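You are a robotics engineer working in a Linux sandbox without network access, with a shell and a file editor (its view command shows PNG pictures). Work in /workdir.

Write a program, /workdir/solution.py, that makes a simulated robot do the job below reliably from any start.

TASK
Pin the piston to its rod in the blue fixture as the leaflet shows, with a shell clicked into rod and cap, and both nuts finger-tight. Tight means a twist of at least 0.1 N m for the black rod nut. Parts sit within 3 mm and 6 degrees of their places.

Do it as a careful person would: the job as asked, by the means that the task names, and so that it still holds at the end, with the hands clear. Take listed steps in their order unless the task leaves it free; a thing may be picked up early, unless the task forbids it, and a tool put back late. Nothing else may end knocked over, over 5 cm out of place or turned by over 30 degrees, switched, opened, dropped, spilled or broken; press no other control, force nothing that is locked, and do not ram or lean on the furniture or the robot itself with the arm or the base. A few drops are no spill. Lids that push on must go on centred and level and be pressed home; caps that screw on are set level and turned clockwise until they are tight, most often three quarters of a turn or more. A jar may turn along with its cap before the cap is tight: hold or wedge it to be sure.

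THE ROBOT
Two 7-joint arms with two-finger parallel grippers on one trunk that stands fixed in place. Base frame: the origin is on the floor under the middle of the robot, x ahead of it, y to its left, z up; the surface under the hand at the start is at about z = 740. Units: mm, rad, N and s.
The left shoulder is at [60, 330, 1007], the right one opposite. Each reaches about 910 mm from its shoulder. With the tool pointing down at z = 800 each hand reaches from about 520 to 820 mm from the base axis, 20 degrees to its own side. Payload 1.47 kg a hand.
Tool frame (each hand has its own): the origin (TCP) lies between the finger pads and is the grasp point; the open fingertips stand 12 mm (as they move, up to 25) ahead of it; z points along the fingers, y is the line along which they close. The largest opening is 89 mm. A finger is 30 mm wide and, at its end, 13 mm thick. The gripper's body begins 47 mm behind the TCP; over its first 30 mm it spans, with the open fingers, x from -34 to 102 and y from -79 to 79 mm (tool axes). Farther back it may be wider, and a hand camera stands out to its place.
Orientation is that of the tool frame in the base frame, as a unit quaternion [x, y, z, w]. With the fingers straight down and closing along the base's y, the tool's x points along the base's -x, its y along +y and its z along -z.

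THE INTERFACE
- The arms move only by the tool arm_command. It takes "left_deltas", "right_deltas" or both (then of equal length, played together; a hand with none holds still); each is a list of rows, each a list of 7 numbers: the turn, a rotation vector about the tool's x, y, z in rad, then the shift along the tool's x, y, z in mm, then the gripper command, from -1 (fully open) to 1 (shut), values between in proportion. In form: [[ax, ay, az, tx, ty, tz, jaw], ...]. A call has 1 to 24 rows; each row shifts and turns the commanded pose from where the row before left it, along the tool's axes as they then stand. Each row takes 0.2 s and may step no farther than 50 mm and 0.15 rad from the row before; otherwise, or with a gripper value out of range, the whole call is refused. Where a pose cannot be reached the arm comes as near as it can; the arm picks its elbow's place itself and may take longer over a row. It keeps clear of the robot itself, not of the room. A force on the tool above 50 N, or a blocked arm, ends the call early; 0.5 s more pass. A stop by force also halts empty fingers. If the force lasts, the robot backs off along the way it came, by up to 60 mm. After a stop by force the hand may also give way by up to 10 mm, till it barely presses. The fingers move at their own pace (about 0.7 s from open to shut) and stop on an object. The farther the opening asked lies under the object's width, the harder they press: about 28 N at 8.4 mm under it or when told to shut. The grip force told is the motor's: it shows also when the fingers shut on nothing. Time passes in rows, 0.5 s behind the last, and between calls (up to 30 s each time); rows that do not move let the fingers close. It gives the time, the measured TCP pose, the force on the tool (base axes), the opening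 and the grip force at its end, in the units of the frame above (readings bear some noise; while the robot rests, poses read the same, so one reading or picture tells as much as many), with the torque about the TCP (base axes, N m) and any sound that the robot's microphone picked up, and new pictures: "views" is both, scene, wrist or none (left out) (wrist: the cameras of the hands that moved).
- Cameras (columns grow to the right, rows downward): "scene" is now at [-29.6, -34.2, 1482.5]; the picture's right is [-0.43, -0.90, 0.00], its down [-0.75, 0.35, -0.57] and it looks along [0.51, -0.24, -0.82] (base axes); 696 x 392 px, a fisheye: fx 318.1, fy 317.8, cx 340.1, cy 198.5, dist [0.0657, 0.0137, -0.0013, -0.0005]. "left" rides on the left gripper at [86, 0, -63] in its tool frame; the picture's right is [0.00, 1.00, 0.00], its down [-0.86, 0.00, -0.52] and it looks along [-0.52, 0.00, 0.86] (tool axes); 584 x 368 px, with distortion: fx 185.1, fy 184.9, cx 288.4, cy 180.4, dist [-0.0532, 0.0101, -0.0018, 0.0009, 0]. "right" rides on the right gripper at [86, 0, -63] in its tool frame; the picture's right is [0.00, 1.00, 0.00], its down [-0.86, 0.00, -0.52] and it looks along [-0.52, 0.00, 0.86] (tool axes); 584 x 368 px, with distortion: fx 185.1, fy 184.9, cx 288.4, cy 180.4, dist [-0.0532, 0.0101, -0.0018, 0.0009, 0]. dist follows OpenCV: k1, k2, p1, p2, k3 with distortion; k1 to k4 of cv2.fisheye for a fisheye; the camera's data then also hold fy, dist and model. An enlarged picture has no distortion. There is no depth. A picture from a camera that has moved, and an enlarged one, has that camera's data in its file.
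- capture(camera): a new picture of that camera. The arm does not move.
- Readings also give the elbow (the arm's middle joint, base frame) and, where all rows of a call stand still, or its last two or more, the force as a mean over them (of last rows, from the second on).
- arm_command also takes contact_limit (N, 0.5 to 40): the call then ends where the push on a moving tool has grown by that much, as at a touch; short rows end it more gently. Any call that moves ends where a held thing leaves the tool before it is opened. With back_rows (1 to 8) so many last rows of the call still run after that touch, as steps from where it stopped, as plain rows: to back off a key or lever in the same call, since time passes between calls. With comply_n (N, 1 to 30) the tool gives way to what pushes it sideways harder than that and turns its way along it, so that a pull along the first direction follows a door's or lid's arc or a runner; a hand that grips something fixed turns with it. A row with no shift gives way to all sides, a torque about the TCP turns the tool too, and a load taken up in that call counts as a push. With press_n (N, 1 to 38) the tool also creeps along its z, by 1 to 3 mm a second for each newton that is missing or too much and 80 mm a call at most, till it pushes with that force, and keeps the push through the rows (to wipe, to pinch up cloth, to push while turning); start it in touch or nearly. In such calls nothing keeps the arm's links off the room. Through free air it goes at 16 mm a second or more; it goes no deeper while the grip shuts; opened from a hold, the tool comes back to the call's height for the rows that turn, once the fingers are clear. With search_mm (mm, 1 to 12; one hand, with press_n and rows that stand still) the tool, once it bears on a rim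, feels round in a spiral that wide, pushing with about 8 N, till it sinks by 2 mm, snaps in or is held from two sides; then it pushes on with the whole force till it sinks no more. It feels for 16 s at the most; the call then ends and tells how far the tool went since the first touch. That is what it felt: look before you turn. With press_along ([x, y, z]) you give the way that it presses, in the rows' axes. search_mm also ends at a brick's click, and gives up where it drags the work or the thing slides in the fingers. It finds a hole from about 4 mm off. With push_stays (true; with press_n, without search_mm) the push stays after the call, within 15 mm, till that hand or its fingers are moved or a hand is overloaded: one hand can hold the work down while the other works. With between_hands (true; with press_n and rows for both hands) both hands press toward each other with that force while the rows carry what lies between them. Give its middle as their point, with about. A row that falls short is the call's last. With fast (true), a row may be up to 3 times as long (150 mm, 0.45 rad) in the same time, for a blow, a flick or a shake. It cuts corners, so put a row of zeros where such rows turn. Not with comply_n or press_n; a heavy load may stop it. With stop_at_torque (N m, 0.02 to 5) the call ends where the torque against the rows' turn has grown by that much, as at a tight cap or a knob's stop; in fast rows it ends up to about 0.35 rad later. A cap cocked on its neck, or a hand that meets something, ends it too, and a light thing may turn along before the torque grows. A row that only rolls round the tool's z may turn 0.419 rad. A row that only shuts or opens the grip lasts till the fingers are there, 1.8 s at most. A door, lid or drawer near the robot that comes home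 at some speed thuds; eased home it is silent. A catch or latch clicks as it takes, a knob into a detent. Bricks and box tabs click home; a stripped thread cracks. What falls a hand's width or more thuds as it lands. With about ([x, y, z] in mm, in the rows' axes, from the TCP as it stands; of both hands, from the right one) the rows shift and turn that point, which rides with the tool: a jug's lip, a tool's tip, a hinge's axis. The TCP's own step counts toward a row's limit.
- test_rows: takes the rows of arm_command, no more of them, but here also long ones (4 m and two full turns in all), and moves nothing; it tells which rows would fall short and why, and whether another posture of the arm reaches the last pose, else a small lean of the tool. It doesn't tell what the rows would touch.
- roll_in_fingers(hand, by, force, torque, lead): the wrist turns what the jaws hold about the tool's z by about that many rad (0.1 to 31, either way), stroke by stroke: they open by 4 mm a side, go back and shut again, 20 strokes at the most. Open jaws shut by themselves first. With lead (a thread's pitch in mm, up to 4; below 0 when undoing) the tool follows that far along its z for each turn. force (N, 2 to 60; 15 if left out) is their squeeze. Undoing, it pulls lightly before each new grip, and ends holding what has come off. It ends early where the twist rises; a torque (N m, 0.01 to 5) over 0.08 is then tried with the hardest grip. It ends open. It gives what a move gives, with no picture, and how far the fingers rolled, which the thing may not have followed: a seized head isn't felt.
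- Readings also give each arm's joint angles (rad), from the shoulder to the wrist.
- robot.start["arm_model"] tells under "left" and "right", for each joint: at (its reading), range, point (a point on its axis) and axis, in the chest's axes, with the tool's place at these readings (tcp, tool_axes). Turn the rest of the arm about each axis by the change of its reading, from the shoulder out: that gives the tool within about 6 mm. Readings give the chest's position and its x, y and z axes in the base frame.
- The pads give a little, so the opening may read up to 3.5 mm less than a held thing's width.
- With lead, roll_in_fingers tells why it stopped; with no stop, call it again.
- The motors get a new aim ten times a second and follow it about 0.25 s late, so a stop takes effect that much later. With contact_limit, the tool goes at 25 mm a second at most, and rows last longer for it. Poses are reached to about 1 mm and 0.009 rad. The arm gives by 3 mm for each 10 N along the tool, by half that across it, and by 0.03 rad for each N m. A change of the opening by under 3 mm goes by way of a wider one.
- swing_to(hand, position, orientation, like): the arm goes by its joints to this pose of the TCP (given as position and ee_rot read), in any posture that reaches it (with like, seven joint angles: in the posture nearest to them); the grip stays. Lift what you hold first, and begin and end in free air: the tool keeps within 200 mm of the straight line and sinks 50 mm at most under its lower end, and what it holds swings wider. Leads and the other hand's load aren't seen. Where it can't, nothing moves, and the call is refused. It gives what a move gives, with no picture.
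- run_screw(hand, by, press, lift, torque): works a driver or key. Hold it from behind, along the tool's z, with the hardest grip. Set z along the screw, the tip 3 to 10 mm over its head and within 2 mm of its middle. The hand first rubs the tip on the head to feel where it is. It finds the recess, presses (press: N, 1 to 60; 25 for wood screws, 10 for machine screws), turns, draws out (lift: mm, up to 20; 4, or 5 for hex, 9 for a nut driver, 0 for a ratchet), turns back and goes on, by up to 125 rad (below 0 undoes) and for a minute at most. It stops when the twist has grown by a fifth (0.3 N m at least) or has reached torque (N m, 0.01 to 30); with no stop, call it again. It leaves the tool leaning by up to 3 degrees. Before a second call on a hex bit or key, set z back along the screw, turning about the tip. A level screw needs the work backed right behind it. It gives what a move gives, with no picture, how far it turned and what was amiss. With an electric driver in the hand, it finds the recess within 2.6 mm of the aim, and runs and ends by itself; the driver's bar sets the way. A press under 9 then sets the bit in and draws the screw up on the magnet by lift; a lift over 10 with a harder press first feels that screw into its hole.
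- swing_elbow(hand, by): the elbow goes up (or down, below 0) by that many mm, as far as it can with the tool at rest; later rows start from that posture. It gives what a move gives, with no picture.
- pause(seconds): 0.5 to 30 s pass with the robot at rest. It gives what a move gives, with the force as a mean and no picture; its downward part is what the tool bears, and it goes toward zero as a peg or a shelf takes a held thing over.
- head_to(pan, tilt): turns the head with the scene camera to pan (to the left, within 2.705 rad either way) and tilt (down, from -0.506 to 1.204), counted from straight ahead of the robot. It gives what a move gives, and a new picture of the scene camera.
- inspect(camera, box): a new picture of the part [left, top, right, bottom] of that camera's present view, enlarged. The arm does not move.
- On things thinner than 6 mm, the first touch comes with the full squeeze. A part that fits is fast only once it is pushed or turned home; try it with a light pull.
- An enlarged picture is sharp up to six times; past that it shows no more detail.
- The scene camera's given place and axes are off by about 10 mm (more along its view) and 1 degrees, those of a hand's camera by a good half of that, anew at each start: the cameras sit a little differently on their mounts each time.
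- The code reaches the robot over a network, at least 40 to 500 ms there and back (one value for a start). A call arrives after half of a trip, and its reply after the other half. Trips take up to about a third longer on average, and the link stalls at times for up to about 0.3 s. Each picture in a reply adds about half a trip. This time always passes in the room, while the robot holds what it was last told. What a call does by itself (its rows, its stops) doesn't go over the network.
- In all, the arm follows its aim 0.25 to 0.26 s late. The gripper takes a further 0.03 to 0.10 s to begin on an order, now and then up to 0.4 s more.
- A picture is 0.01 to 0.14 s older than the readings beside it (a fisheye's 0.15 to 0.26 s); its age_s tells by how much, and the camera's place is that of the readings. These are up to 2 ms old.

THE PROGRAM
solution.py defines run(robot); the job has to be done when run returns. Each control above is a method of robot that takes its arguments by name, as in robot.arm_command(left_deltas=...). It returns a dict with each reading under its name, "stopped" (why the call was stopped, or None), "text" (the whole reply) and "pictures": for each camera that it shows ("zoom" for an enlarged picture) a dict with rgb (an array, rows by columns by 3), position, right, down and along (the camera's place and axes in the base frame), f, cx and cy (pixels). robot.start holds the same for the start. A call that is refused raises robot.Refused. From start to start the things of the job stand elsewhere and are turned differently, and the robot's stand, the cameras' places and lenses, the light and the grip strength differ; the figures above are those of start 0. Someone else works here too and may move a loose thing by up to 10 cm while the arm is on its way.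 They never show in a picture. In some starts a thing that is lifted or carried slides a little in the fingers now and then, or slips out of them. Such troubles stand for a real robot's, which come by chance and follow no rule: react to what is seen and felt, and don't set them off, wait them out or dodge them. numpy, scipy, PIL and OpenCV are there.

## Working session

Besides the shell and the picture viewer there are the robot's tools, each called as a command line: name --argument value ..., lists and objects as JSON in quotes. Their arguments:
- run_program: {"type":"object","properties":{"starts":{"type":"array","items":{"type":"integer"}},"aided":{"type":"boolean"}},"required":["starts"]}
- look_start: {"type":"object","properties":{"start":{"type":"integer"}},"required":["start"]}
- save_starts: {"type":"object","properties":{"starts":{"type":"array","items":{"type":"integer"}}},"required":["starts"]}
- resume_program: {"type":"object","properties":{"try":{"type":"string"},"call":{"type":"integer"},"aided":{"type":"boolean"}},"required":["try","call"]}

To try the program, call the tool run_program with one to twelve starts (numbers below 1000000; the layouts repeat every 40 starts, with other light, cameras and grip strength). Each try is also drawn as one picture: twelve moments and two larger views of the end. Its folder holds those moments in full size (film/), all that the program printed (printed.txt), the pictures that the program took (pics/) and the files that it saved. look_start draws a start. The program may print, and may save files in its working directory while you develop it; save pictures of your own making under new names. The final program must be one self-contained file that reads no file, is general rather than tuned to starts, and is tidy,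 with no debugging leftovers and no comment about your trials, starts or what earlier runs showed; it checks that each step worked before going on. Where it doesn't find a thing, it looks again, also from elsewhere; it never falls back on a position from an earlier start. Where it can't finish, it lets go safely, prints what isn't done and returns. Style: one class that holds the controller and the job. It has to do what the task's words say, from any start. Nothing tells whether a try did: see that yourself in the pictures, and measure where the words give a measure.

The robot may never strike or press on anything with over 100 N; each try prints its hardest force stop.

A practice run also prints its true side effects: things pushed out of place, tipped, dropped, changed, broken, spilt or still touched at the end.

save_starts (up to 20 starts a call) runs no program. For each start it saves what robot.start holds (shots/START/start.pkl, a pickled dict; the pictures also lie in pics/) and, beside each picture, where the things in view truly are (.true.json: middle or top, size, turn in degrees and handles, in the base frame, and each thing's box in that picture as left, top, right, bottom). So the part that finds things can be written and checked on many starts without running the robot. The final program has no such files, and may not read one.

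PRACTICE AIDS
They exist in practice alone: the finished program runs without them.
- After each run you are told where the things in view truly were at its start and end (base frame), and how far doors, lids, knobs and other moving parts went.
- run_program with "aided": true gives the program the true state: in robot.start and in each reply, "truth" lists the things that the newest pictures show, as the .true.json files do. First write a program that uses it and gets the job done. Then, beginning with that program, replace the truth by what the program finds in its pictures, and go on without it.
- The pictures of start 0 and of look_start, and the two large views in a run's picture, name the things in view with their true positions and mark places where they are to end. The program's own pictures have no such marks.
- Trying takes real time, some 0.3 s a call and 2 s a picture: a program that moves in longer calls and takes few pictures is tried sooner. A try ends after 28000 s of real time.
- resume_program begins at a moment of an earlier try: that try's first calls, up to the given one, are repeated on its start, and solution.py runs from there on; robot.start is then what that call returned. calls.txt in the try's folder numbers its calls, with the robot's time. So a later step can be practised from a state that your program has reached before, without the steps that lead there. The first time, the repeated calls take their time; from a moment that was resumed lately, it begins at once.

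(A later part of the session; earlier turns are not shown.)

```bash
cd /workdir && cat src/c_vision.py src/d_arm.py
```

```text
# ---------------------------------------------------------------- pictures

def colour_channels(rgb):
    """Brightness, redness and yellowness, on scales that make differences independent of the exposure."""
    light = np.log(cv2.GaussianBlur(rgb.astype(np.float32), (0, 0), 0.8) + 20)
    return np.dstack([light.mean(2), 2 * (light[..., 0] - light[..., 1]), 2 * (light[..., 1] - light[..., 2])])


def make_view(picture, correction, gap):
    """A picture of the hand's camera, with the corrected camera pose."""
    given = squared(picture['position'], [picture[axis] for axis in ('right', 'down', 'along')])
    return Record(rgb=picture['rgb'], channels=colour_channels(picture['rgb']), f=picture['f'],
                  centre=(picture['cx'], picture['cy']), bend=picture.get('dist'), given=given,
                  camera=given @ correction, tool=given @ inv(CAMERA), gap=round(gap, 1), ridges={})


def project(view, points):
    local = apply(inv(view.camera), points)
    flat = local[..., :2] / np.maximum(local[..., 2:], 1e-3)
    if view.bend is not None:
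        square = np.minimum((flat ** 2).sum(-1, keepdims=True), 9)
        flat = flat * (1 + view.bend[0] * square + view.bend[1] * square ** 2)
    return flat * view.f + view.centre


def inside(view, pixels, border=4):
    return ((pixels > border) & (pixels < np.array(view.rgb.shape[1::-1]) - 1 - border)).all(-1)


def sample(image, pixels, how=cv2.INTER_LINEAR):
    pixels = pixels.astype(np.float32)
    return cv2.remap(image, pixels[..., 0], pixels[..., 1], how, borderMode=cv2.BORDER_REPLICATE)


def magnification(view, point):
    """Pixels for each mm at that point."""
    return view.f / max(apply(inv(view.camera), point)[Z], 20)


def expected_edges(view, shape, pose, step, screens):
    """Where the shape's edges should show: their points, pixels and normals in the picture."""
    points, directions = outline(shape, pose, view.camera[:3, 3], step, screens)
    pixels = project(view, points)
    along = project(view, points + 0.1 * directions) - pixels
    normals = along[:, ::-1] * (-1, 1) / np.maximum(norm(along, axis=1), 1e-9)[:, None]
    keep = inside(view, pixels)
    return points[keep], pixels[keep], normals[keep]


def nearest_edges(view, pixels, normals, reach):
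    """For each expected edge: how far along its normal the likeliest real one lies, and how strong that is."""
    steps = np.arange(-int(reach) - 3, int(reach) + 4)
    across = pixels[:, None] + steps[:, None] * normals[:, None]
    along = normals[:, None, ::-1] * (1.5, -1.5)
    profile = sum(sample(view.channels, across + side * along, cv2.INTER_CUBIC) for side in (-1, 0, 1)) / 3
    slope = norm(profile[:, 2:] - profile[:, :-2], axis=2) / 2
    before, here, after = slope[:, :-2], slope[:, 1:-1], slope[:, 2:]
    peak = (here >= before) & (here > after) & (here > 0.012)
    place = np.where(peak, steps[2:-2] + 0.5 * (before - after) / np.minimum(before - 2 * here + after, -1e-9), 0)
    merit = peak * np.minimum(here, 0.1) ** 0.7 * np.exp(-2 * (place / reach) ** 2)
    best = np.arange(len(pixels)), merit.argmax(1)
    return place[best], here[best] * peak[best]


def ridge_maps(view, shrink):
    """Edge strength in twelve directions, in a picture shrunk by that factor."""
    if shrink not in view.ridges:
        small = cv2.GaussianBlur(view.channels, (0, 0), 0.5 * shrink)[::shrink, ::shrink]
        down, right = np.gradient(small, axis=(0, 1))
        slopes = np.array([norm(np.cos(a) * right + np.sin(a) * down, axis=2) for a in np.arange(12) * np.pi / 12])
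        ridges = np.maximum(slopes - 1.5 * np.roll(slopes, 6, axis=0) - 0.01, 0)
        view.ridges[shrink] = (ridges / (ridges + 0.06)).astype(np.float32)
    return view.ridges[shrink]


def slide(view, shape, pose, reach, screens=(), plane=None):
    """Slides the shape (within the plane that has this normal) to where its edges fit best. Gives pose and merit."""
    middle = apply(pose, shape.points.mean(0))
    scale = magnification(view, middle)
    shrink = max(2, int(round(0.8 * scale)))
    size = norm(np.ptp(shape.points, axis=0))
    _, pixels, normals = expected_edges(view, shape, pose, max(1.5, size / 30), screens)
    if len(pixels) < 12:
        return pose, 0.0
    ridges, span = ridge_maps(view, shrink), int(reach * scale / shrink) + 1
    columns, rows = np.round(pixels / shrink).astype(int).T
    directions = np.round(np.arctan2(normals[:, 1], normals[:, 0]) * 12 / np.pi).astype(int) % 12
    total = np.zeros((2 * span + 1, 2 * span + 1), np.float32)
    for direction, row, column in zip(directions, rows, columns):
        top, left = max(0, span - row), max(0, span - column)
        window = ridges[direction, row - span + top:row + span + 1, column - span + left:column + span + 1]
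        total[top:top + window.shape[0], left:left + window.shape[1]] += window
    row, column = np.unravel_index(total.argmax(), total.shape)
    pixel = project(view, middle) + shrink * np.array([column - span, row - span])
    eye, ray = view.camera[:3, 3], view.camera[:3, :3] @ np.r_[(pixel - view.centre) / view.f, 1]
    plane = ray if plane is None else plane
    return frame(eye + ray * ((middle - eye) @ plane) / (ray @ plane) - middle) @ pose, total.max() / len(pixels)


def fit(views, shape, pose, spread, screens=(), basis=None, reaches=(1.6, 0.9, 0.5, 0.4)):
    """Refines a pose on the edges in the views.

    spread tells how far (mm, degrees) the pose may be off along and about the axes of basis. The result holds the
    pose, the share of the expected edges that were found, how many there were, and the weight of the measurement.
    """
    middle = apply(pose, shape.points.mean(0))
    basis = frame(middle) if basis is None else basis
    prior = np.diag(1 / np.r_[spread[:3], np.radians(spread[3:])] ** 2)
    size = norm(np.ptp(shape.points, axis=0))
    step, credit = np.clip(size / 70, 0.5, 2), min(12 * size, 1500)
    total, result = np.zeros(6), Record(pose=pose, share=0.0, count=0, weight=np.zeros((6, 6)))
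    for reach in reaches:
        slopes, misses, strengths, limits = [], [], [], []
        for view in views:
            points, pixels, normals = expected_edges(view, shape, result.pose, step, screens(view))
            if len(points) < 12:
                continue
            scale = magnification(view, middle)
            miss, strength = nearest_edges(view, pixels, normals, max(reach * scale, 2))
            local = apply(inv(view.camera), points)
            push = np.c_[normals, -(normals * local[:, :2]).sum(1) / local[:, 2]] * view.f / local[:, 2:] / scale
            push = push @ view.camera[:3, :3].T @ basis[:3, :3]
            slopes.append(np.c_[push, np.cross(apply(inv(basis), points), push)])
            misses.append(miss / scale)
            strengths.append(strength)
            limits.append(np.full(len(miss), max(0.45, 1.3 / scale)))
        if not slopes:
            return result
        slopes, misses, strengths, limits = map(np.concatenate, (slopes, misses, strengths, limits))
        change = np.zeros(6)
        for _ in range(5):
            trust = np.minimum(strengths / 0.06, 1) / (1 + ((misses - slopes @ change) / (reach / 2.5)) ** 2)
            weighted = slopes.T * trust * credit / max(len(trust), 100)
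            change = np.linalg.solve(weighted @ slopes + prior, weighted @ misses - prior @ total)
        total += change
        found = (strengths > 0.02) & (abs(misses - slopes @ change) < limits)
        result = Record(pose=basis @ twist(total) @ inv(basis) @ pose, share=found.mean(), count=len(found),
                        weight=weighted @ slopes)
    return result


def find_mat(view):
    """Where the fixture stands, judged by the red mat; None if no mat shows."""
    cell, rim = 4, 8
    xs, ys = np.arange(100, 1000, cell), np.arange(-900, 300, cell)
    points = np.stack(np.broadcast_arrays(xs[:, None], ys, TABLE), -1)
    pixels = project(view, points)
    light, red, _ = np.moveaxis(sample(view.channels, pixels), -1, 0)
    votes = np.where(red > 0.4, 1, -1) * (inside(view, pixels) & (light > np.log(55)))
    mat = np.ones(((MAT[1] - MAT[0]) // cell, (MAT[3] - MAT[2]) // cell))
    pattern = np.pad(mat, rim, constant_values=-1).astype(np.float32)
    merit = cv2.matchTemplate(votes.astype(np.float32), pattern, cv2.TM_CCORR)
    i, j = np.unravel_index(merit.argmax(), merit.shape)
    return shift(xs[i + rim] - MAT[0], ys[j + rim] - MAT[2], TABLE) if merit.max() > 0.35 * mat.size else None


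def solve_camera(sightings, fingers, bench):
    """The camera's true place on the hand and the fixture's pose, from fits of the fixture and the fingers.

    Each fit is a (view, result) pair whose weight refers to the axes of the thing that was fitted.
    """
    def whitener(result, noise):
        scatter = inv(result.weight + 1e-3 * np.eye(6)) + np.diag(np.repeat(noise, 3) ** 2)
        return inv(np.linalg.cholesky(scatter))

    def errors(values):
        correction, fixture = twist(values[:6]), bench @ twist(values[6:])
        rows = [values / np.array([8, 8, 8, 0.015, 0.015, 0.015, 50, 50, 0.3, 1e-4, 1e-4, 0.05])]
        for pairs, noise in ((sightings, (0.3, 0.0007)), (fingers, (0.1, 0.002))):
            for view, result in pairs:
                seen = view.given @ correction @ inv(view.camera) @ result.pose
                rows.append(whitener(result, noise) @ untwist(inv(view.tool if pairs is fingers else fixture) @ seen))
        return np.concatenate(rows)

    bench = frame((*bench[:2, 3], TABLE)) @ turn(Z, np.degrees(untwist(bench)[5]))
    values = np.zeros(12)
    for _ in range(4):
        now = errors(values)
        slopes = np.array([errors(values + 1e-5 * unit) - now for unit in np.eye(12)]).T / 1e-5
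        values -= np.linalg.lstsq(slopes, now, rcond=None)[0]
    return twist(values[:6]), bench @ twist(values[6:]), np.sqrt(np.mean(errors(values) ** 2))


def join_views(views):
    """One picture made of enlarged ones that were taken from the same place."""
    f = max(view.f for view in views)
    corners = np.concatenate([(np.array([(0, 0), view.rgb.shape[1::-1]]) - view.centre) * f / view.f for view in views])
    centre, size = -corners.min(0), tuple(np.ptp(corners, axis=0).astype(int).tolist())
    total = 0
    for view in views:
        scale = f / view.f
        rows, columns = (np.minimum(np.arange(n), np.arange(n)[::-1]) + 1e-3 for n in view.rgb.shape[:2])
        weighted = np.dstack([view.rgb, np.ones(view.rgb.shape[:2])]) * np.minimum(rows[:, None], columns)[..., None]
        total = total + cv2.warpAffine(weighted, np.c_[scale * np.eye(2), centre - scale * np.array(view.centre)], size)
    rgb = (total[..., :3] / np.maximum(total[..., 3:], 1e-6)).astype(np.uint8)
    return Record(**{**vars(views[0]), 'rgb': rgb, 'channels': colour_channels(rgb), 'f': f, 'centre': centre,
                     'ridges': {}})


def silhouette(view, shape, pose, grow):
    """A window of the picture, the pixels in it that the shape covers, and these grown by so many pixels."""
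    pixels = np.round(project(view, apply(pose, shape.points))).astype(np.int32)
    low = np.clip(pixels.min(0) - grow, 0, np.array(view.rgb.shape[1::-1]) - 1)
    high = np.clip(pixels.max(0) + grow + 1, low + 1, view.rgb.shape[1::-1])
    mask = np.zeros((high - low)[::-1], np.uint8)
    for corners in (pixels - low).astype(np.int32)[shape.faces]:
        cv2.fillConvexPoly(mask, corners, 1)
    return np.s_[low[1]:high[1], low[0]:high[0]], mask > 0, cv2.dilate(mask, np.ones((2 * grow + 1,) * 2)) > 0


def blank_out(maps, view, shape, pose):
    window, _, grown = silhouette(view, shape, pose, 3)
    for marks in maps.values():
        marks[window] &= ~grown


def on_plane(view, pixels, level):
    """Where the rays through the pixels meet a level plane."""
    rays = np.insert((pixels - view.centre) / view.f, 2, 1, axis=-1) @ view.camera[:3, :3].T
    return view.camera[:3, 3] + rays * (level - view.camera[Z, 3]) / np.minimum(rays[..., 2:], -1e-3)


def colour_maps(view, bench):
    """Where steel and copper stand out against the table, and where they could."""
    pixels = np.dstack(np.indices(view.rgb.shape[:2])[::-1])
    x, y, _ = np.moveaxis(apply(inv(bench), on_plane(view, pixels, bench[Z, 3])), -1, 0)
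    free = (view.rgb.any(-1) & (x > MAT[0] + 2) & (x < MAT[1] - 2) & (y > MAT[2] + 2)
            & (y < np.where(abs(x) < 43, 316, 276)))
    on_mat, beside = free & (y < MAT[3] - 2), free & (y > MAT[3] + 18)
    mat = np.median(view.channels[on_mat & (view.channels[..., 1] > 0.4)], 0)
    light, red, yellow = np.moveaxis(view.channels - mat, -1, 0)
    dark = light < (np.median(light[beside]) if beside.any() else 0.4) - 0.25
    copper = free & (red > -0.4) & (yellow > 0.27)
    shown = on_mat | (free & dark) | copper
    steel = shown & (red < -0.35)
    return dict(steel=steel, copper=copper, both=steel | copper, shown=shown)


def judge(view, kind, pose, maps, screens):
    """Fits a part that stands on something level, and rates how well its edges and its colour are borne out."""
    result = fit([view], kind.shape, pose, (3, 3, 0.2, 0.2, 0.2, 6), lambda _: screens,
                 reaches=(*np.geomspace(max(3, kind.size / 30), 2, 3), 1.3, 1))
    window, body, grown = silhouette(view, kind.shape, result.pose, 6)
    colour, shown, rim = maps[kind.colour][window], maps['shown'][window], grown & ~body
    cover = (colour & body).sum() / max((shown & body).sum(), 0.5 * body.sum(), 1)
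    result.merit = result.share * cover * (1 - (colour & rim).sum() / max(rim.sum(), 1))
    return result


def candidates(view, kind, maps, screens, level):
    """Likely poses of a part on the table, in any of the ways that it can rest."""
    size = kind.size * view.f / (view.camera[Z, 3] - level)
    near, around = (cv2.blur(maps[kind.colour].astype(np.float32), (int(share * size),) * 2) for share in (0.6, 1.4))
    density = near - around
    for _ in range(kind.spots):
        row, column = np.unravel_index(density.argmax(), density.shape)
        if density[row, column] < 0.04:
            return
        cv2.circle(density, (int(column), int(row)), int(0.6 * size), 0, -1)
        for rank, rest in enumerate(kind.rests):
            middle = apply(rest, kind.middle)
            spot = on_plane(view, np.array([column, row]), level + middle[Z]) - (0, 0, middle[Z])
            tries = [slide(view, kind.shape, frame(spot) @ turn(Z, yaw) @ shift(*-middle[:2]) @ rest, 0.3 * kind.size,
                           screens, plane=np.eye(3)[Z]) for yaw in headings(kind, rest, min(15, 900 / kind.size))]
            for pose, _ in sorted(tries, key=lambda found: -found[1])[:2]:
                yield pose, rank


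# ---------------------------------------------------------------- the arm

ELBOW_FOLD = 2.85   # with the elbow folded farther, the arm moves by rows but does not swing


def make_arm(start):
    model, chest = start['arm_model']['right'], squared(start['chest position'], start['chest axes'])
    axes = np.array(model['axis']) @ chest[:3, :3].T
    axes /= norm(axes, axis=1)[:, None]
    tool = squared(model['tcp'], model['tool_axes'])
    return Record(at=np.array(model['at']), limits=np.array(model['range']), points=apply(chest, model['point']),
                  axes=axes, cross=np.cross(np.eye(3), axes[:, None]), tool=chest @ tool)


def forward(arm, joints):
    """Tool pose, joint points, joint axes and Jacobian (lengths in units of 300 mm) for each set of joint angles."""
    rotation, origin = np.tile(np.eye(3), (len(joints), 1, 1)), np.zeros((len(joints), 3))
    points, axes = np.empty((2, len(joints), 7, 3))
    for i, (angle, cross) in enumerate(zip((joints - arm.at).T[..., None, None], arm.cross)):
        points[:, i], axes[:, i] = rotation @ arm.points[i] + origin, rotation @ arm.axes[i]
        rotation = rotation @ (np.eye(3) + np.sin(angle) * cross + (1 - np.cos(angle)) * (cross @ cross))
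        origin = points[:, i] - rotation @ arm.points[i]
    tool = np.tile(np.eye(4), (len(joints), 1, 1))
    tool[:, :3, :3], tool[:, :3, 3] = rotation, origin
    tool = tool @ arm.tool
    jacobian = np.concatenate([np.cross(axes, tool[:, None, :3, 3] - points) / 300, axes], 2).swapaxes(1, 2)
    return tool, points, axes, jacobian


def pursue(arm, joints, targets, rounds):
    """Moves the joints toward the targets by the least change, as the robot does. Gives joints and the miss in mm."""
    for _ in range(rounds):
        tool, _, _, jacobian = forward(arm, joints)
        spin = Rotation.from_matrix(targets[:, :3, :3] @ tool[:, :3, :3].swapaxes(1, 2)).as_rotvec()
        error = np.c_[(targets[:, :3, 3] - tool[:, :3, 3]) / 300, spin]
        back = jacobian.swapaxes(1, 2)
        change = (back @ np.linalg.solve(jacobian @ back + 2e-4 * np.eye(6), error[..., None]))[..., 0]
        joints = joints + change * np.minimum(1, 0.5 / (abs(change).max(1, keepdims=True) + 1e-9))
    return joints, 300 * norm(error, axis=1)


def follow(arm, joints, ways):
    """The joint angles along each of the dense ways, and where the arm keeps to it."""
    track, kept = [], []
    for targets in ways.swapaxes(0, 1):
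        joints, miss = pursue(arm, joints, targets, 2)
        track.append(joints)
        kept.append(miss < 8)
    return np.stack(track, 1), np.stack(kept, 1)


def postures(arm, targets):
    """Several sets of joint angles for each target (elbow in five places, wrist both ways), and which reach it."""
    wrist = targets[:, :3, 3] - 250 * targets[:, :3, Z] - arm.points[0]
    seeds = np.array([(*shoulder, 1.6, *hand) for hand in ((0, 1.2, 0), (2.2, -0.6, 0), (-2.2, -0.6, 0))
                      for shoulder in ((0, 0.2, 0), (1, 0.6, -0.9), (-1, 0.6, 0.9), (-1, -0.6, 0.9), (1, -0.5, -0.9))])
    joints = (seeds + np.arctan2(wrist[:, Y], wrist[:, X])[:, None, None] * np.eye(7)[0]).reshape(-1, 7)
    targets = np.repeat(targets, len(seeds), axis=0)
    rest = forward(arm, joints)[0][:, :3, :3].swapaxes(1, 2) @ targets[:, :3, :3]
    joints[:, 6] = np.arctan2(rest[:, 1, 0] - rest[:, 0, 1], rest[:, 0, 0] + rest[:, 1, 1])
    joints, miss = pursue(arm, joints, targets, 14)
    joints[:, ::2] = (joints[:, ::2] + np.pi) % (2 * np.pi) - np.pi
    return joints.reshape(-1, len(seeds), 7), (miss < 1).reshape(-1, len(seeds))


def ease(arm, joints, obstacles):
    """The elbow's fold, room for the links, travel in the joints and agility: 0 where they run out, 1 where ample."""
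    flat = joints.reshape(-1, 7)
    tool, points, axes, jacobian = forward(arm, flat)
    elbow, wrist, flange = points[:, 3], points[:, 4], points[:, 6]
    forearm, aside = [wrist - back * axes[:, 4] for back in (80, 160, 240)], -70 * axes[:, 3]
    links = np.stack([elbow, elbow + aside, (elbow + forearm[2]) / 2 + aside, forearm[2] + aside, *forearm,
                      wrist - 40 * axes[:, 5], wrist + 25 * axes[:, 5], flange - 95 * axes[:, 6],
                      flange - 30 * axes[:, 6]], 1)
    room = (point_distance(links, obstacles).min(2) - (60, 62, 62, 62, 65, 55, 55, 50, 55, 55, 45)).min(1)
    hand = (tool[:, None] @ np.array([[0, 0, -10, 1], [95, 0, -80, 1], [0, 55, -65, 1], [0, -55, -65, 1],
                                      [0, 0, -130, 1]])[..., None])[..., :3, 0]
    upper = np.stack([arm.points[0] + share * (points[:, 2] - arm.points[0]) for share in (0, 0.35, 0.7)], 1)
    column = np.broadcast_to(arm.points[0] - np.outer((80, 170, 260), (0, 0, 1)), upper.shape)
    for outer, inner, apart in ((hand, np.concatenate([upper, column, links[:, 3:7]], 1), 85),
                                (links[:, 7:], np.concatenate([upper, column], 1), 115)):
        room = np.minimum(room, norm(outer[:, :, None] - inner[:, None], axis=3).min((1, 2)) - apart)
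    travel = np.minimum(flat - arm.limits[:, 0], arm.limits[:, 1] - flat).min(1)
    agility = np.sqrt(np.maximum(np.linalg.eigvalsh(jacobian @ jacobian.swapaxes(1, 2))[:, 0], 0))
    margins = (ELBOW_FOLD - flat[:, 3]) / 0.15, (room - 5) / 55, (travel - 0.12) / 0.45, (agility - 0.08) / 0.15
    return np.array(margins).reshape(4, *joints.shape[:-1])


def strain(arm, joints, obstacles, least):
    """How awkward each posture is; infinite where it leaves less than the least margin."""
    margins = ease(arm, joints, obstacles)
    cost = 3 * (np.maximum(1 - margins[1:], 0) ** 2).sum(0) + np.maximum(1 - margins[0], 0)
    return np.where(margins[1:].min(0) < least, np.inf, cost)


def best_postures(arm, ways, obstacles, near, least=0.05):
    """For each way, the cost of the easiest posture in which the arm can follow it, and its first joint angles.

    The ways lie close together, so those that end turned alike are rated once.
    """
    _, distinct, alike = np.unique(np.round(ways[:, -1, :3, :3].reshape(-1, 9) + 1e-4, 1), True, True, axis=0)
    joints, reached = postures(arm, ways[distinct, -1])
    cost = np.where(reached, strain(arm, joints, obstacles, least), np.inf)
    extra = 0.15 * norm(joints - near, axis=2) + 0.25 * abs(joints[..., 4])
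    cost[np.argsort(np.argsort(cost + extra)) >= 4] = np.inf
    way, seed = np.nonzero(np.isfinite(cost))
    if len(way):
        track, kept = follow(arm, joints[way, seed], densify(ways[distinct, ::-1], 35)[way])
        joints[way, seed] = track[:, -1]
        cost[way, seed] = np.where(kept, strain(arm, track, obstacles, least), np.inf).max(1)
    best = alike, (cost + extra).argmin(1)[alike]
    return (cost + extra)[best], pursue(arm, joints[best], ways[:, 0], 3)[0]


def swing_pieces(arm, start, end):
    """Splits a move by the joints into pieces short enough to stay near their chords; gives the ends of these."""
    for count in range(int(abs(end - start).max() / 2.5) + 1, 6):
        joints = np.linspace(start, end, 8 * count + 1)
        places = forward(arm, joints)[0][:, :3, 3]
        pieces = [places[8 * i:8 * i + 9] for i in range(count)]
        if all(norm(p - np.linspace(p[0], p[-1], 9), axis=1).max() < 120 and p[:, Z].min() > p[::8, Z].min() - 30
               for p in pieces):
            break
    return joints[8::8]
```

```bash
cd /workdir && cat dev/harness.py dev/t_all.py dev/tr.sh dev/off.py dev/lib.py dev/build.py dev/ed.py dev/o_all.py dev/why.py dev/fake.py; ls runs runs/020 | head -80
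```

```text
# ================================================================ DEV HARNESS
import pickle, time, base64, zlib, traceback
np.set_printoptions(precision=2, suppress=True, linewidth=200)
import builtins
TRACE = open('trace.txt', 'w')
def print(*a, **k):
    builtins.print(*a, file=TRACE, flush=True)
def tell(*a):
    print(*a); builtins.print(*a)
def d6(T):
    w = untwist(T); return np.r_[w[:3], np.degrees(w[3:])]
TRUE_NAMES = {'piston':'piston','connecting rod':'rod','piston pin':'pin','rod cap':'cap','bearing shell':'shell','black rod nut':'nut'}
def desc(T):
    z=T[:3,2]; x=T[:3,0]; return f"t{np.degrees(np.arccos(np.clip(-z[2],-1,1))):.0f}a{np.degrees(np.arctan2(z[1],z[0])) if z[2]>-.999 else np.degrees(np.arctan2(x[1],x[0])):.0f}{'U' if x[2]>-.01 else 'D'}"
class Dev(PistonJob):
    ncall = 0
    log = []
    quiet = False
    def call(self, control, **a):
        t0 = time.process_time()
        try:
            r = super().call(control, **a)
        except self.robot.Refused as e:
            print('   REFUSED', control, e, {k: np.array(v).round(3).tolist() for k, v in a.items() if k in ('position', 'orientation', 'like')}, 'from', self.joints(), self.reading()[:3, 3]); raise
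        self.ncall += 1
        if self.ncall == 1: print(list(r))
        if 'truth' in r: self.truth = r['truth']
        if control in ('inspect', 'capture'):
            pic = r['pictures']['zoom' if control == 'inspect' else a['camera']]
            self.log.append(dict(n=self.ncall, pic={k: v for k, v in pic.items() if k != 'rgb'}, gap=self.gap(), tag=getattr(self, 'tag', ''), truth=r.get('truth'),
                                 correction=self.correction, bench=self.bench, reading=self.reading(), q=self.joints(),
                                 parts=[(p.name, p.pose, p.in_hand if p is self.held else None, p.seated) for p in self.parts]))
            print(f'  [{self.ncall}] {control} {getattr(self, "tag", "")}')
        else:
            rows = a.get('right_deltas') or a.get('left_deltas') or []
            o = {k: v for k, v in a.items() if 'deltas' not in k and k not in ('hand', 'position', 'orientation', 'like')}
            T = self.tool() if self.bench is None else inv(self.bench) @ self.tool()
            extra = ''
            if control == 'swing_to': extra = f"dq {abs(self.joints() - a.get('like', 0)).max():.2f} q {self.joints()}"
            txt = r.get('text', '')
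            notes = [l for l in txt.split('\n') if l and not l.startswith(('time', 'left_', 'right_', 'chest', 'head', 'right joints allow', 'left joints allow'))]
            print(f"  [{self.ncall}] t{r['time']:.0f} {control[:5]} n{len(rows)} {o or ''} at {T[:3, 3]} F{np.array(r['right_force'])} M{np.array(r['right_torque'])} gap {r['right_finger_gap']} {extra} {' | '.join(notes).replace('the force on the tool changed by as much as was asked', 'TOUCH').replace('(right hand)', '')[:500]}")
        return r
    def glide(self, target):
        super().glide(target); print('   glide err', d6(inv(frame(target[:3, 3])) @ self.tool() @ inv(target) @ frame(target[:3, 3])))
    def feel(self, target, limit, step=1.5):
        r = super().feel(target, limit, step)
        if self.held and (r or step < 4): print('>> felt', r, self.held.name, d6(inv(self.bench) @ self.load()))
        return r
    def measure(self, part, spread, *a):
        self.tag = ('wide ' if a else 'hand ' if part is self.held else 'see ') + part.name
        pose = self.load() if part is self.held else part.pose
        r = super().measure(part, spread, *a)
        ref = self.tool() if part is self.held else frame(pose[:3, 3], self.bench[:3, :3])
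        self.log[-1]['fit'] = r.pose; self.log[-1]['part'] = [i for i, p in enumerate(self.parts) if p is part][0]
        print(f'>> {self.tag} share {r.share:.2f} n{r.count} change', d6(inv(ref) @ r.pose @ inv(pose) @ ref), 'at', d6(inv(self.bench) @ r.pose), self.true(part.name))
        return r
    def attempt(self, step):
        label = getattr(step, '__name__', '').strip('<>') + str(sum(p.seated for p in self.parts))
        if self.bench is not None: self.snapshot(label)
        r = super().attempt(step)
        if step == self.get_ready: print('correction', d6(self.correction), 'bench', d6(self.bench))
        if not r: tell('gave up', label)
        return r
    def true(self, name):
        return [(apply(inv(self.bench), t['centre']).round(1).tolist(), t['yaw'], t['tilt']) for t in getattr(self, 'truth', None) or [] if TRUE_NAMES.get(t['name']) == name]
    def survey(self):
        self.tag = 'over'; super().survey()
        print('>> survey', ' '.join(p.name + ' MISSING' if p.pose is None else f"{p.name}{apply(inv(self.bench) @ p.pose, p.kind.middle).round()}{'' if p.pose[2, 2] > .9 or p.name == 'rod' else '(TURNED)'}" for p in self.parts if not p.seated))
    def plan(self, part, *a, **k):
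        t0 = time.process_time(); r = super().plan(part, *a, **k)
        print('>> plan', part.name, r and f"cost {r.cost:.1f} {r.grip.name} {desc(r.way[1])} -> {'LAY' + str(d6(inv(self.bench) @ r.laying[-1])) if r.laying is not None else desc(r.put[-2])}", f'{time.process_time() - t0:.1f}s')
        return r
    def sight_fixture(self):
        self.tag = 'fix'; return super().sight_fixture()
    def sight_fingers(self):
        self.tag = 'fingers'; v, r = super().sight_fingers(); print('share', r.share, r.count, d6(inv(v.tool) @ r.pose)); return v, r
    def snapshot(self, label):
        state = dict(correction=self.correction, bias=self.biases, bench=self.bench, jaw=self.jaw, ncall=self.ncall, arm=vars(self.arm),
                     lens={k: v for k, v in self.lens.items() if k != 'rgb'}, parts=[(p.name, p.pose, p.seated, p.kind.colour) for p in self.parts])
        pickle.dump(state, open(f'state_{label}.pkl', 'wb')); print('== snapshot', label, 'call', self.ncall)
    def dump(self):
        pickle.dump(self.log, open('log.pkl', 'wb'))
def restore(robot, path):
    st = pickle.load(open('/workdir/runs/' + path + '.pkl', 'rb'))
    s0 = pickle.load(open('/workdir/shots/0/start.pkl', 'rb'))
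    now = dict(robot.start)
    class R:
        Refused = robot.Refused
        start = {**s0, **{k: v for k, v in now.items() if k != 'pictures'}}
        def __getattr__(self, k): return getattr(robot, k)
    j = Dev(R()); j.arm = Record(**st['arm']); j.lens = dict(st['lens'], rgb=s0['pictures']['right']['rgb'])
    j.correction, j.biases, j.bench, j.jaw, j.ncall = st['correction'], st['bias'], st['bench'], st['jaw'], st['ncall']
    kinds = {p.name: p.kind for p in j.parts}
    j.parts = [Record(**{**vars(j.parts[0]), 'number': i, 'name': n, 'pose': T, 'seated': s, 'kind': cap_kind(True) if c == 'both' else kinds[n]}) for i, (n, T, s, c) in enumerate(st['parts'])]
    j.aimed = j.tool(); j.surveyed = True
    return j
TRIES = 5
def run(robot):
    j = Dev(robot); t0 = time.time()
    try: j.work()
    except Exception as e:
        print(traceback.format_exc()); tell(repr(e))
    j.dump(); print('wall', time.time() - t0, 'cpu', time.process_time())
#!/bin/bash
# usage: tr.sh RUN [from-pattern] : short trace
sed 's/  */ /g; s/; the commanded pose[^|]*//; s/\[ /[/g; s/ \]/]/g; s/.press_along.: \[[^]]*\]//' runs/$1/trace.txt | sed -n "/${2:-.}/,\$p" | awk '/>>|TOUCH|press|heard|Trouble|stopped|roll|==|Error/' | cut -c1-${W:-190}
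exec(open('/workdir/dev/fake.py').read())
import traceback
def desc(T):
    z=T[:3,2]; x=T[:3,0]; return f"t{np.degrees(np.arccos(np.clip(-z[2],-1,1))):.0f}a{np.degrees(np.arctan2(z[1],z[0])) if z[2]>-.999 else np.degrees(np.arctan2(x[1],x[0])):.0f}{'U' if x[2]>-.01 else 'D'}"
class Off(PistonJob):
    line=''
    def note(s,*a): pass
    def survey(s):
        s.face(apply(s.bench,(-190,30,0)),[(0, tilt, distance) for distance in (450, 410, 370) for tilt in (15, 5)]); s.set_gap(89); s.surveyed=True
    def measure(s,part,spread,*a):
        if part is s.held: part.in_hand=twist(s.random.normal(0,[.3,.1,.3,.002,.006,.002]))@part.in_hand
        return Record(in_hand=part.in_hand,pose=s.load() if part is s.held else part.pose,share=.9,count=500)
    def pick(s,part,plan):
        s.robot.want=plan.grip.width; s.line+=f' {plan.cost:.0f}{plan.grip.name[:2]}:{desc(plan.way[1])}'+('>L' if plan.laying is not None else '>'+desc(plan.put[-2])); super().pick(part,plan)
    def set_gap(s,gap):
        s.robot.width=getattr(s.robot,'want',None) if gap==0 else None
        s.robot.want=None if gap==0 else getattr(s.robot,'want',None)
        super().set_gap(gap)
    def feel(s,target,limit,step=1.5):
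        if limit==8 and s.held and s.held.name=='piston': target=s.aim(s.bench@PISTON_SEAT)
        s.go([target],20); s.snapped=True; return False
    def detour(s,a,b,m):
        t=time.time(); r=super().detour(a,b,m); s.line+=f' {"D" if s.held else "d"}{len(r) if r else 0}'+('' if m==14 else f'({m})'); return r
def job(s):
    j=Off(Fake(s)); j.bench=bench0(s); TP=true_parts(truth0(s))
    for p in list(j.parts):
        k=[i for i,(n,T) in enumerate(TP) if n==p.name]
        if k: p.pose=TP.pop(k[0])[1]
        else: j.parts=[q for q in j.parts if q is not p]
    return j
def whole(s):
    j=job(s); t0=time.time()
    for label, step in [('piston', j.seat_piston), ('rod', j.seat_rod), ('pin', j.seat_pin), ('push', j.push_pin), ('shell1', j.line_rod), ('shell2', j.line_cap), ('cap', j.seat_cap),
                            ('nut1', lambda: j.screw_nut(1)), ('nut2', lambda: j.screw_nut(-1))]:
        j.line+=' |'+label
        try: j.survey(); step()
        except Exception as e:
            j.line+=' FAIL '+repr(e)+traceback.format_exc()[-400:]*(not isinstance(e,RuntimeError)); break
    print(s,j.line,f'{time.time()-t0:.0f}s n{j.robot.n}',flush=True); return j
import sys,glob,pickle,json,time
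open('/tmp/src_all.py','w').write(''.join(open(f).read() for f in sorted(glob.glob('/workdir/src/[a-z]_*.py')))); exec(compile(open('/tmp/src_all.py').read(),'/tmp/src_all.py','exec'))
np.set_printoptions(precision=2,suppress=True,linewidth=190)
def truth0(s):
    T={}
    for c in ['left','right','scene']:
        for t in json.load(open(f'/workdir/shots/{s%40}/pics/000_{c}.true.json'))['things']: T[(t['name'],tuple(t['centre']))]=t
    return list(T.values())
def bench0(s):
    p=[t for t in truth0(s) if t['name']=='piston pin'][0]['centre']; return shift(p[0]+140,p[1]+100.5,TABLE)
def start0(s): return pickle.load(open(f'/workdir/shots/{s}/start.pkl','rb'))
def draw(v,items,scale=1,step=1.0,gain=1,im=None,screens=()):
    if im is None: im=cv2.resize(np.clip(v.rgb*float(gain),0,255).astype(np.uint8),None,fx=scale,fy=scale,interpolation=cv2.INTER_CUBIC)
    for k,(sh,T) in enumerate(items):
        P,u,n=expected_edges(v,sh,T,step,list(screens)+[o for j,o in enumerate(items) if j!=k])
        for x in np.round((u+.5)*scale-.5).astype(int): im[x[1],x[0]]=(0,255,0)
    return im
def save(ims,out,cols,scale=1):
    h=max(m.shape[0] for m in ims);w=max(m.shape[1] for m in ims)
    W=np.zeros((h*((len(ims)+cols-1)//cols),w*cols,3),np.uint8)
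    for i,m in enumerate(ims): W[i//cols*h:i//cols*h+m.shape[0],i%cols*w:i%cols*w+m.shape[1]]=m
    if scale!=1: W=cv2.resize(W,None,fx=scale,fy=scale,interpolation=cv2.INTER_AREA)
    cv2.imwrite(out,W[...,::-1])
def deg6(T): w=untwist(T); return np.r_[w[:3],np.degrees(w[3:])]
def load_run(d):
    """views of a run, in order, with .log entry"""
    L=pickle.load(open(d+'/log.pkl','rb')); files=sorted(f for f in glob.glob(d+'/pics/*.png') if not f.split('/')[-1].startswith('000'))
    assert len(files)==len(L),(len(files),len(L))
    out=[]
    for f,l in zip(files,L):
        v=make_view(dict(l['pic'],rgb=cv2.imread(f)[...,::-1].copy()),l['correction'],l['gap']); v.log=l; v.tag=l['tag']; v.file=f; out.append(v)
    return out
KINDS=None
def kinds():
    global KINDS
    if KINDS is None: KINDS=dict(piston=piston_kind(), rod=rod_kind(), pin=pin_kind(), cap=cap_kind(), shell=shell_kind(), nut=nut_kind())
    return KINDS
NAMES={'piston':'piston','connecting rod':'rod','piston pin':'pin','rod cap':'cap','bearing shell':'shell','black rod nut':'nut'}
def true_parts(things):
    out=[]
    for t in things:
        if t['name'] not in NAMES: continue
        n=NAMES[t['name']]; k=kinds()[n]; c=np.array(t['centre'])
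        if n=='pin': T=frame(c)
        elif n=='rod':
            T=turn(Z,t['yaw']+90)@k.rests[0]; T=shift(*(c-apply(T,k.middle))[:2],TABLE)@T
        else: T=shift(c[0],c[1],TABLE)@turn(Z,t['yaw']+90)@k.rests[0]
        out.append((n,T))
    return out
import sys,glob
src=''.join(open(f).read() for f in sorted(glob.glob('/workdir/src/[a-y]_*.py')))
if len(sys.argv)>1:
    src+=open('/workdir/dev/harness.py').read()+open(sys.argv[1]).read()
else:
    src+=open('/workdir/src/z_run.py').read()
open('/workdir/solution.py','w').write(src)
compile(src,'solution.py','exec'); print(src.count('\n'),'lines')
class Ed:
    def __init__(s,p): s.p='/workdir/src/'+p if '/' not in p else p; s.s=open(s.p).read()
    def rep(s,a,b):
        assert s.s.count(a)==1,(s.s.count(a),a); s.s=s.s.replace(a,b); return s
    def cut(s,a,z,b):
        """replace from a up to (not including) z"""
        assert s.s.count(a)==1,(s.s.count(a),a); i=s.s.index(a); j=s.s.index(z,i+1) if z else len(s.s); s.s=s.s[:i]+b+s.s[j:]; return s
    def __enter__(s): return s
    def __exit__(s,t,*a):
        if t is None: open(s.p,'w').write(s.s)
exec(open('/workdir/dev/off.py').read())
for s in map(int,sys.argv[1:]): whole(s)
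exec(open('/workdir/dev/off.py').read())
def travel(s,target,joints):
    try: PistonJob.travel(s,target,joints)
    except RuntimeError:
        for m in (14,6):
            o=s.gateways(s.tool(),s.joints(),m); i=s.gateways(target,joints,m); print('gateways',m,o[2],i[2])
        for n,q,T in (('from',s.joints(),s.tool()),('to',joints,target)): print(n,q,ease(s.arm,q[None],s.obstacles())[:,0],desc(T),(inv(s.bench)@T)[:3,3],clearance(T[None],s.hand_and_load(),s.obstacles()))
        raise
Off.travel=travel
for s in map(int,sys.argv[1:]): whole(s)
exec(open('/workdir/dev/lib.py').read())
class Fake:
    class Refused(Exception): pass
    def __init__(s,n):
        s.start=start0(n); s.arm=make_arm(s.start); s.q=np.array(s.start['right_joint angles']); s.r=dict(s.start); s.t=0; s.gap=89.; s.width=None; s.n=0; s.trace=[]
    def rep(s,**k):
        T=forward(s.arm,s.q[None])[0][0]; s.n+=1; s.t+=.8
        s.r.update({'right_position':T[:3,3].tolist(),'right_ee_rot':Rotation.from_matrix(T[:3,:3]).as_quat().tolist(),'right_joint angles':s.q.tolist(),'right_finger_gap':s.gap,'time':s.t,'stopped':None,'text':''}); return dict(s.r,**k)
    def arm_command(s,right_deltas=None,left_deltas=None,**k):
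        if left_deltas: s.r['left_position']=[380,380,1100]; return s.rep()
        T=forward(s.arm,s.q[None])[0][0]
        for r in right_deltas:
            assert norm(r[:3])<=.15 and norm(r[3:6])<=50
            T=T@twist(np.r_[r[3:6],r[:3]]); q,m=pursue(s.arm,s.q[None],T[None],4); s.q=np.clip(q[0],s.arm.limits[:,0],s.arm.limits[:,1]); s.t+=.2
            s.gap=max(44.5*(1-r[6]),s.width or 0); s.trace.append(s.q)
        return s.rep()
    def swing_to(s,hand,position,orientation,like):
        T=frame(position,Rotation.from_quat(orientation).as_matrix()); q,m=pursue(s.arm,np.array([like]),T[None],10); assert m[0]<1
        s.t+=1+abs(q[0]-s.q).max(); s.trace+=list(np.linspace(s.q,q[0],10)); s.q=q[0]; return s.rep()
    def roll_in_fingers(s,**k): return s.rep(text='twist')
runs:
003_start1
004_start0
005_start0
006_start0
007_start17
008_start0
008_start11
008_start20
008_start30
009_start10
009_start12
009_start14
009_start18
009_start22
009_start25
009_start32
009_start35
009_start37
009_start38
010_start17
010_start20
010_start3
011_start17
012_start17
012_start20
012_start3
013_start17
014_start17
015_start0
015_start17
015_start20
015_start3
016_start0
016_start20
016_start3
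017_start3
018_start17
019_start0
019_start17
019_start20
019_start3
020_start0
020_start13
020_start20
020_start3
020_start36
020_start6ls: cannot access 'runs/020': No such file or directory
```

```bash
cd /workdir && W=420 dev/tr.sh 020_start6 "snapshot lambda5" | grep -v survey | head -70; sed -n 1,5p runs/020_start6/calls.txt; ls runs/020_start6
```

```text
== snapshot lambda5 call 299
>> plan nut cost 10.5 t42a-100D -> LAY[-170. -5. 0.05 0. 0. -0.17] 3.4s
>> see nut share 0.99 n389 change [-0.12 0.6 -0.25 0.02 0.01 0.45] at [-223.38 -161.48 -0.2 0. 0.03 -100.19] [([-210.6, -90.1, 5.8], 125.0, 0), ([-223.8, -163.1, 5.8], 50.0, 0)]
>> hand nut share 1.00 n248 change [-2.38 -0.06 2.1 -0.18 0.36 0.04] at [-223.37 -163.07 38.07 0.21 0.36 -100.36] [([-210.6, -90.1, 5.8], 125.0, 0), ([-222.8, -161.1, 44.8], 51.0, 1)]
>> hand nut share 0.99 n240 change [1.97 -0.05 -1.17 -0.17 -2.58 0.02] at [-169.92 -5.62 38.97 -2.3 1.25 0.23] [([-210.6, -90.1, 5.8], 125.0, 0), ([-169.3, -5.2, 45.8], 32.0, 1)]
 [325] t557 arm_c n13 {'contact_limit': 2} at [-164.54 5.49 31.36] F[-0.3 1.1 0.4] M[-0.02 0.03 0.01] gap 13.0 stopped in row 11 : TOUCH
>> felt True nut [-170.68 -4.86 0.15 -0.05 0.02 -0.13]
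>> plan nut cost 4.8 flats t0a3U -> t0a-1U 2.5s
>> see nut share 1.00 n385 change [0.31 0.07 -0.06 0.01 0. -1.72] at [-169.66 -3.25 -0.01 0.02 0. 1.32] [([-210.6, -90.1, 5.8], 125.0, 0), ([-170.3, -4.2, 5.8], 31.0, 0)]
>> hand nut share 0.97 n279 change [-1.76 0.12 0.71 -0.04 3.15 0.03] at [-171.52 -4.52 39.21 -0.11 -3.03 1.67] [([-210.6, -90.1, 5.8], 125.0, 0), ([-171.3, -5.2, 46.8], 31.0, 0)]
>> hand nut share 0.98 n283 change [0.78 -0.26 0.83 0.12 -4.02 0.02] at [1.47 32.08 217.13 0.06 3.92 -1.19] [([-210.6, -90.1, 5.8], 125.0, 0), ([3.8, 31.3, 224.8], 28.0, 3)]
>> hand nut share 0.98 n282 change [0.17 0.13 -0.04 0.04 0.24 0.06] at [0.78 32.01 219.94 0.06 0.14 -0.46] [([-210.6, -90.1, 5.8], 125.0, 0), ([2.8, 31.3, 228.8], 29.0, 1)]
>> see rod share 0.85 n322 change [0.17 0.18 0.04 -0.04 -0.13 -0.14] at [-0.29 -0.25 153.31 -0.07 -0.1 -0.92] [([-0.3, -0.7, 107.8], -90.0, 0)]
 [353] t601 arm_c n13 {'contact_limit': 3} at [1.15 32.08 222.39] F[0. -0.3 0.4] M[0.02 -0.03 0.03] gap 13.4 stopped in row 8 : TOUCH
>> felt True nut [-0.58 31.89 191.92 -0.18 -0.21 -0.9]
 [354] t665 roll_ n0 {'by': 25, 'lead': 1.25, 'torque': 0.2} at [-0.65 32.89 217.59] F[0.8 -0.5 0.3] M[-0.02 0. -0.04] gap 21.2 fingers rolled: 18.326 | strokes: 7
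 [355] t732 roll_ n0 {'by': 25, 'lead': 1.25, 'torque': 0.2} at [-0.15 32.79 213.49] F[0.9 -0.5 0.4] M[-0.01 -0.03 -0.02] gap 21.2 fingers rolled: 18.85 | strokes: 7
 [356] t763 roll_ n0 {'by': 25, 'lead': 1.25, 'torque': 0.2} at [0.75 33.18 213.29] F[-0.6 0.2 -0.4] M[-0.02 0.02 -0.01] gap 21.2 fingers rolled: 3.211 | strokes: 4 | stopped: the twist at the wrist rose to the torque asked for
>> see nut share 0.99 n362 change [1.57 0.52 -2.12 0.08 0.38 1.25] at [0.6 33.01 180.72 -0.49 0.27 9.06] [([-210.6, -90.1, 5.8], 125.0, 0), ([0.8, 32.3, 186.8], -141.0, 0)]
== snapshot lambda6 call 359
>> plan nut cost 6.5 flats t0a-24U -> t0a-1U 1.8s
>> see nut share 0.98 n385 change [-0.45 0.1 -0.08 0.03 -0.01 -1.59] at [-210.82 -89.68 -0.03 0.03 -0. -25.59] [([-210.6, -90.1, 5.8], 125.0, 0), ([0.8, 32.3, 186.8], -141.0, 0)]
>> hand nut share 0.99 n309 change [-1.99 0.22 0.77 -0.08 2.47 -0.16] at [-211.34 -88.06 40.45 -0.8 -2.23 -25.5] [([-210.6, -89.1, 48.8], 126.0, 1), ([0.8, 32.3, 186.8], -141.0, 0)]
>> hand nut share 0.97 n283 change [0.45 0.35 -0.63 -0.01 0.2 0.01] at [-1.59 -32.26 219.09 -0.32 -0.15 -0.84] [([-1.4, -33.7, 226.8], 90.0, 2), ([0.8, 32.3, 186.8], -141.0, 0)]
>> see rod share 0.85 n228 change [0.38 1.46 0.03 -0.11 0.08 0.05] at [0.09 1.21 153.33 -0.18 -0.02 -0.87] [([-0.3, 0.3, 107.8], -91.0, 0)]
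 [385] t802 arm_c n12 {'contact_limit': 3} at [1.06 -31.42 221.26] F[-0.7 0.9 0.3] M[-0.03 0.01 0.03] gap 13.5 stopped in row 6 : TOUCH
>> felt True nut [0.3 -30.45 193.1 -0.23 -0.04 -0.89]
 [386] t862 roll_ n0 {'by': 25, 'lead': 1.25, 'torque': 0.2} at [-0.64 -32.81 218.16] F[0.2 0.2 0.3] M[0.01 0.02 -0.01] gap 21.0 fingers rolled: 17.802 | strokes: 7
 [387] t932 roll_ n0 {'by': 25, 'lead': 1.25, 'torque': 0.2} at [0.16 -33.11 218.96] F[-0.8 -1. 1.2] M[-0.01 0. 0.01] gap 0.0 fingers rolled: 7.802 | strokes: 7 | stopped: the grip shut on nothing
 [388] t934 roll_ n0 {'by': 25, 'lead': 1.25, 'torque': 0.2} at [0.36 -32.81 218.96] F[-0.6 0.3 0.3] M[-0.02 0. 0.] gap 0.0 fingers rolled: 0.0 | strokes: 0 | stopped: the jaws are shut, and hold nothing
 [389] t937 roll_ n0 {'by': 25, 'lead': 1.25, 'torque': 0.2} at [0.36 -32.81 218.96] F[0.6 0.1 -0.6] M[0.01 -0.04 0.01] gap 0.0 fingers rolled: 0.0 | strokes: 0 | stopped: the jaws are shut, and hold nothing
 [390] t939 roll_ n0 {'by': 25, 'lead': 1.25, 'torque': 0.2} at [0.36 -32.81 218.96] F[0.4 0. 0.3] M[-0.01 -0.02 -0.05] gap 0.0 fingers rolled: 0.0 | strokes: 0 | stopped: the jaws are shut, and hold nothing
>> see nut share 0.94 n383 change [-0.48 -2.27 -4.41 0.58 -0.47 -2.19] at [-0.49 -33.61 186.4 0.86 0.31 -34.49] [([-0.4, -32.7, 189.8], -64.0, 0), ([0.8, 31.3, 186.8], -141.0, 0)]
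1 3.7 s arm_command
2 6.9 s swing_to
3 9.1 s swing_to
4 11.3 s swing_to
5 11.6 s inspect
calls.txt
film
film.png
log.pkl
pics
printed.txt
solution.py
state_lambda5.pkl
state_lambda6.pkl
state_line_cap4.pkl
state_line_rod3.pkl
state_push_pin3.pkl
state_seat_cap4.pkl
state_seat_pin2.pkl
state_seat_piston0.pkl
state_seat_rod1.pkl
trace.txt
```

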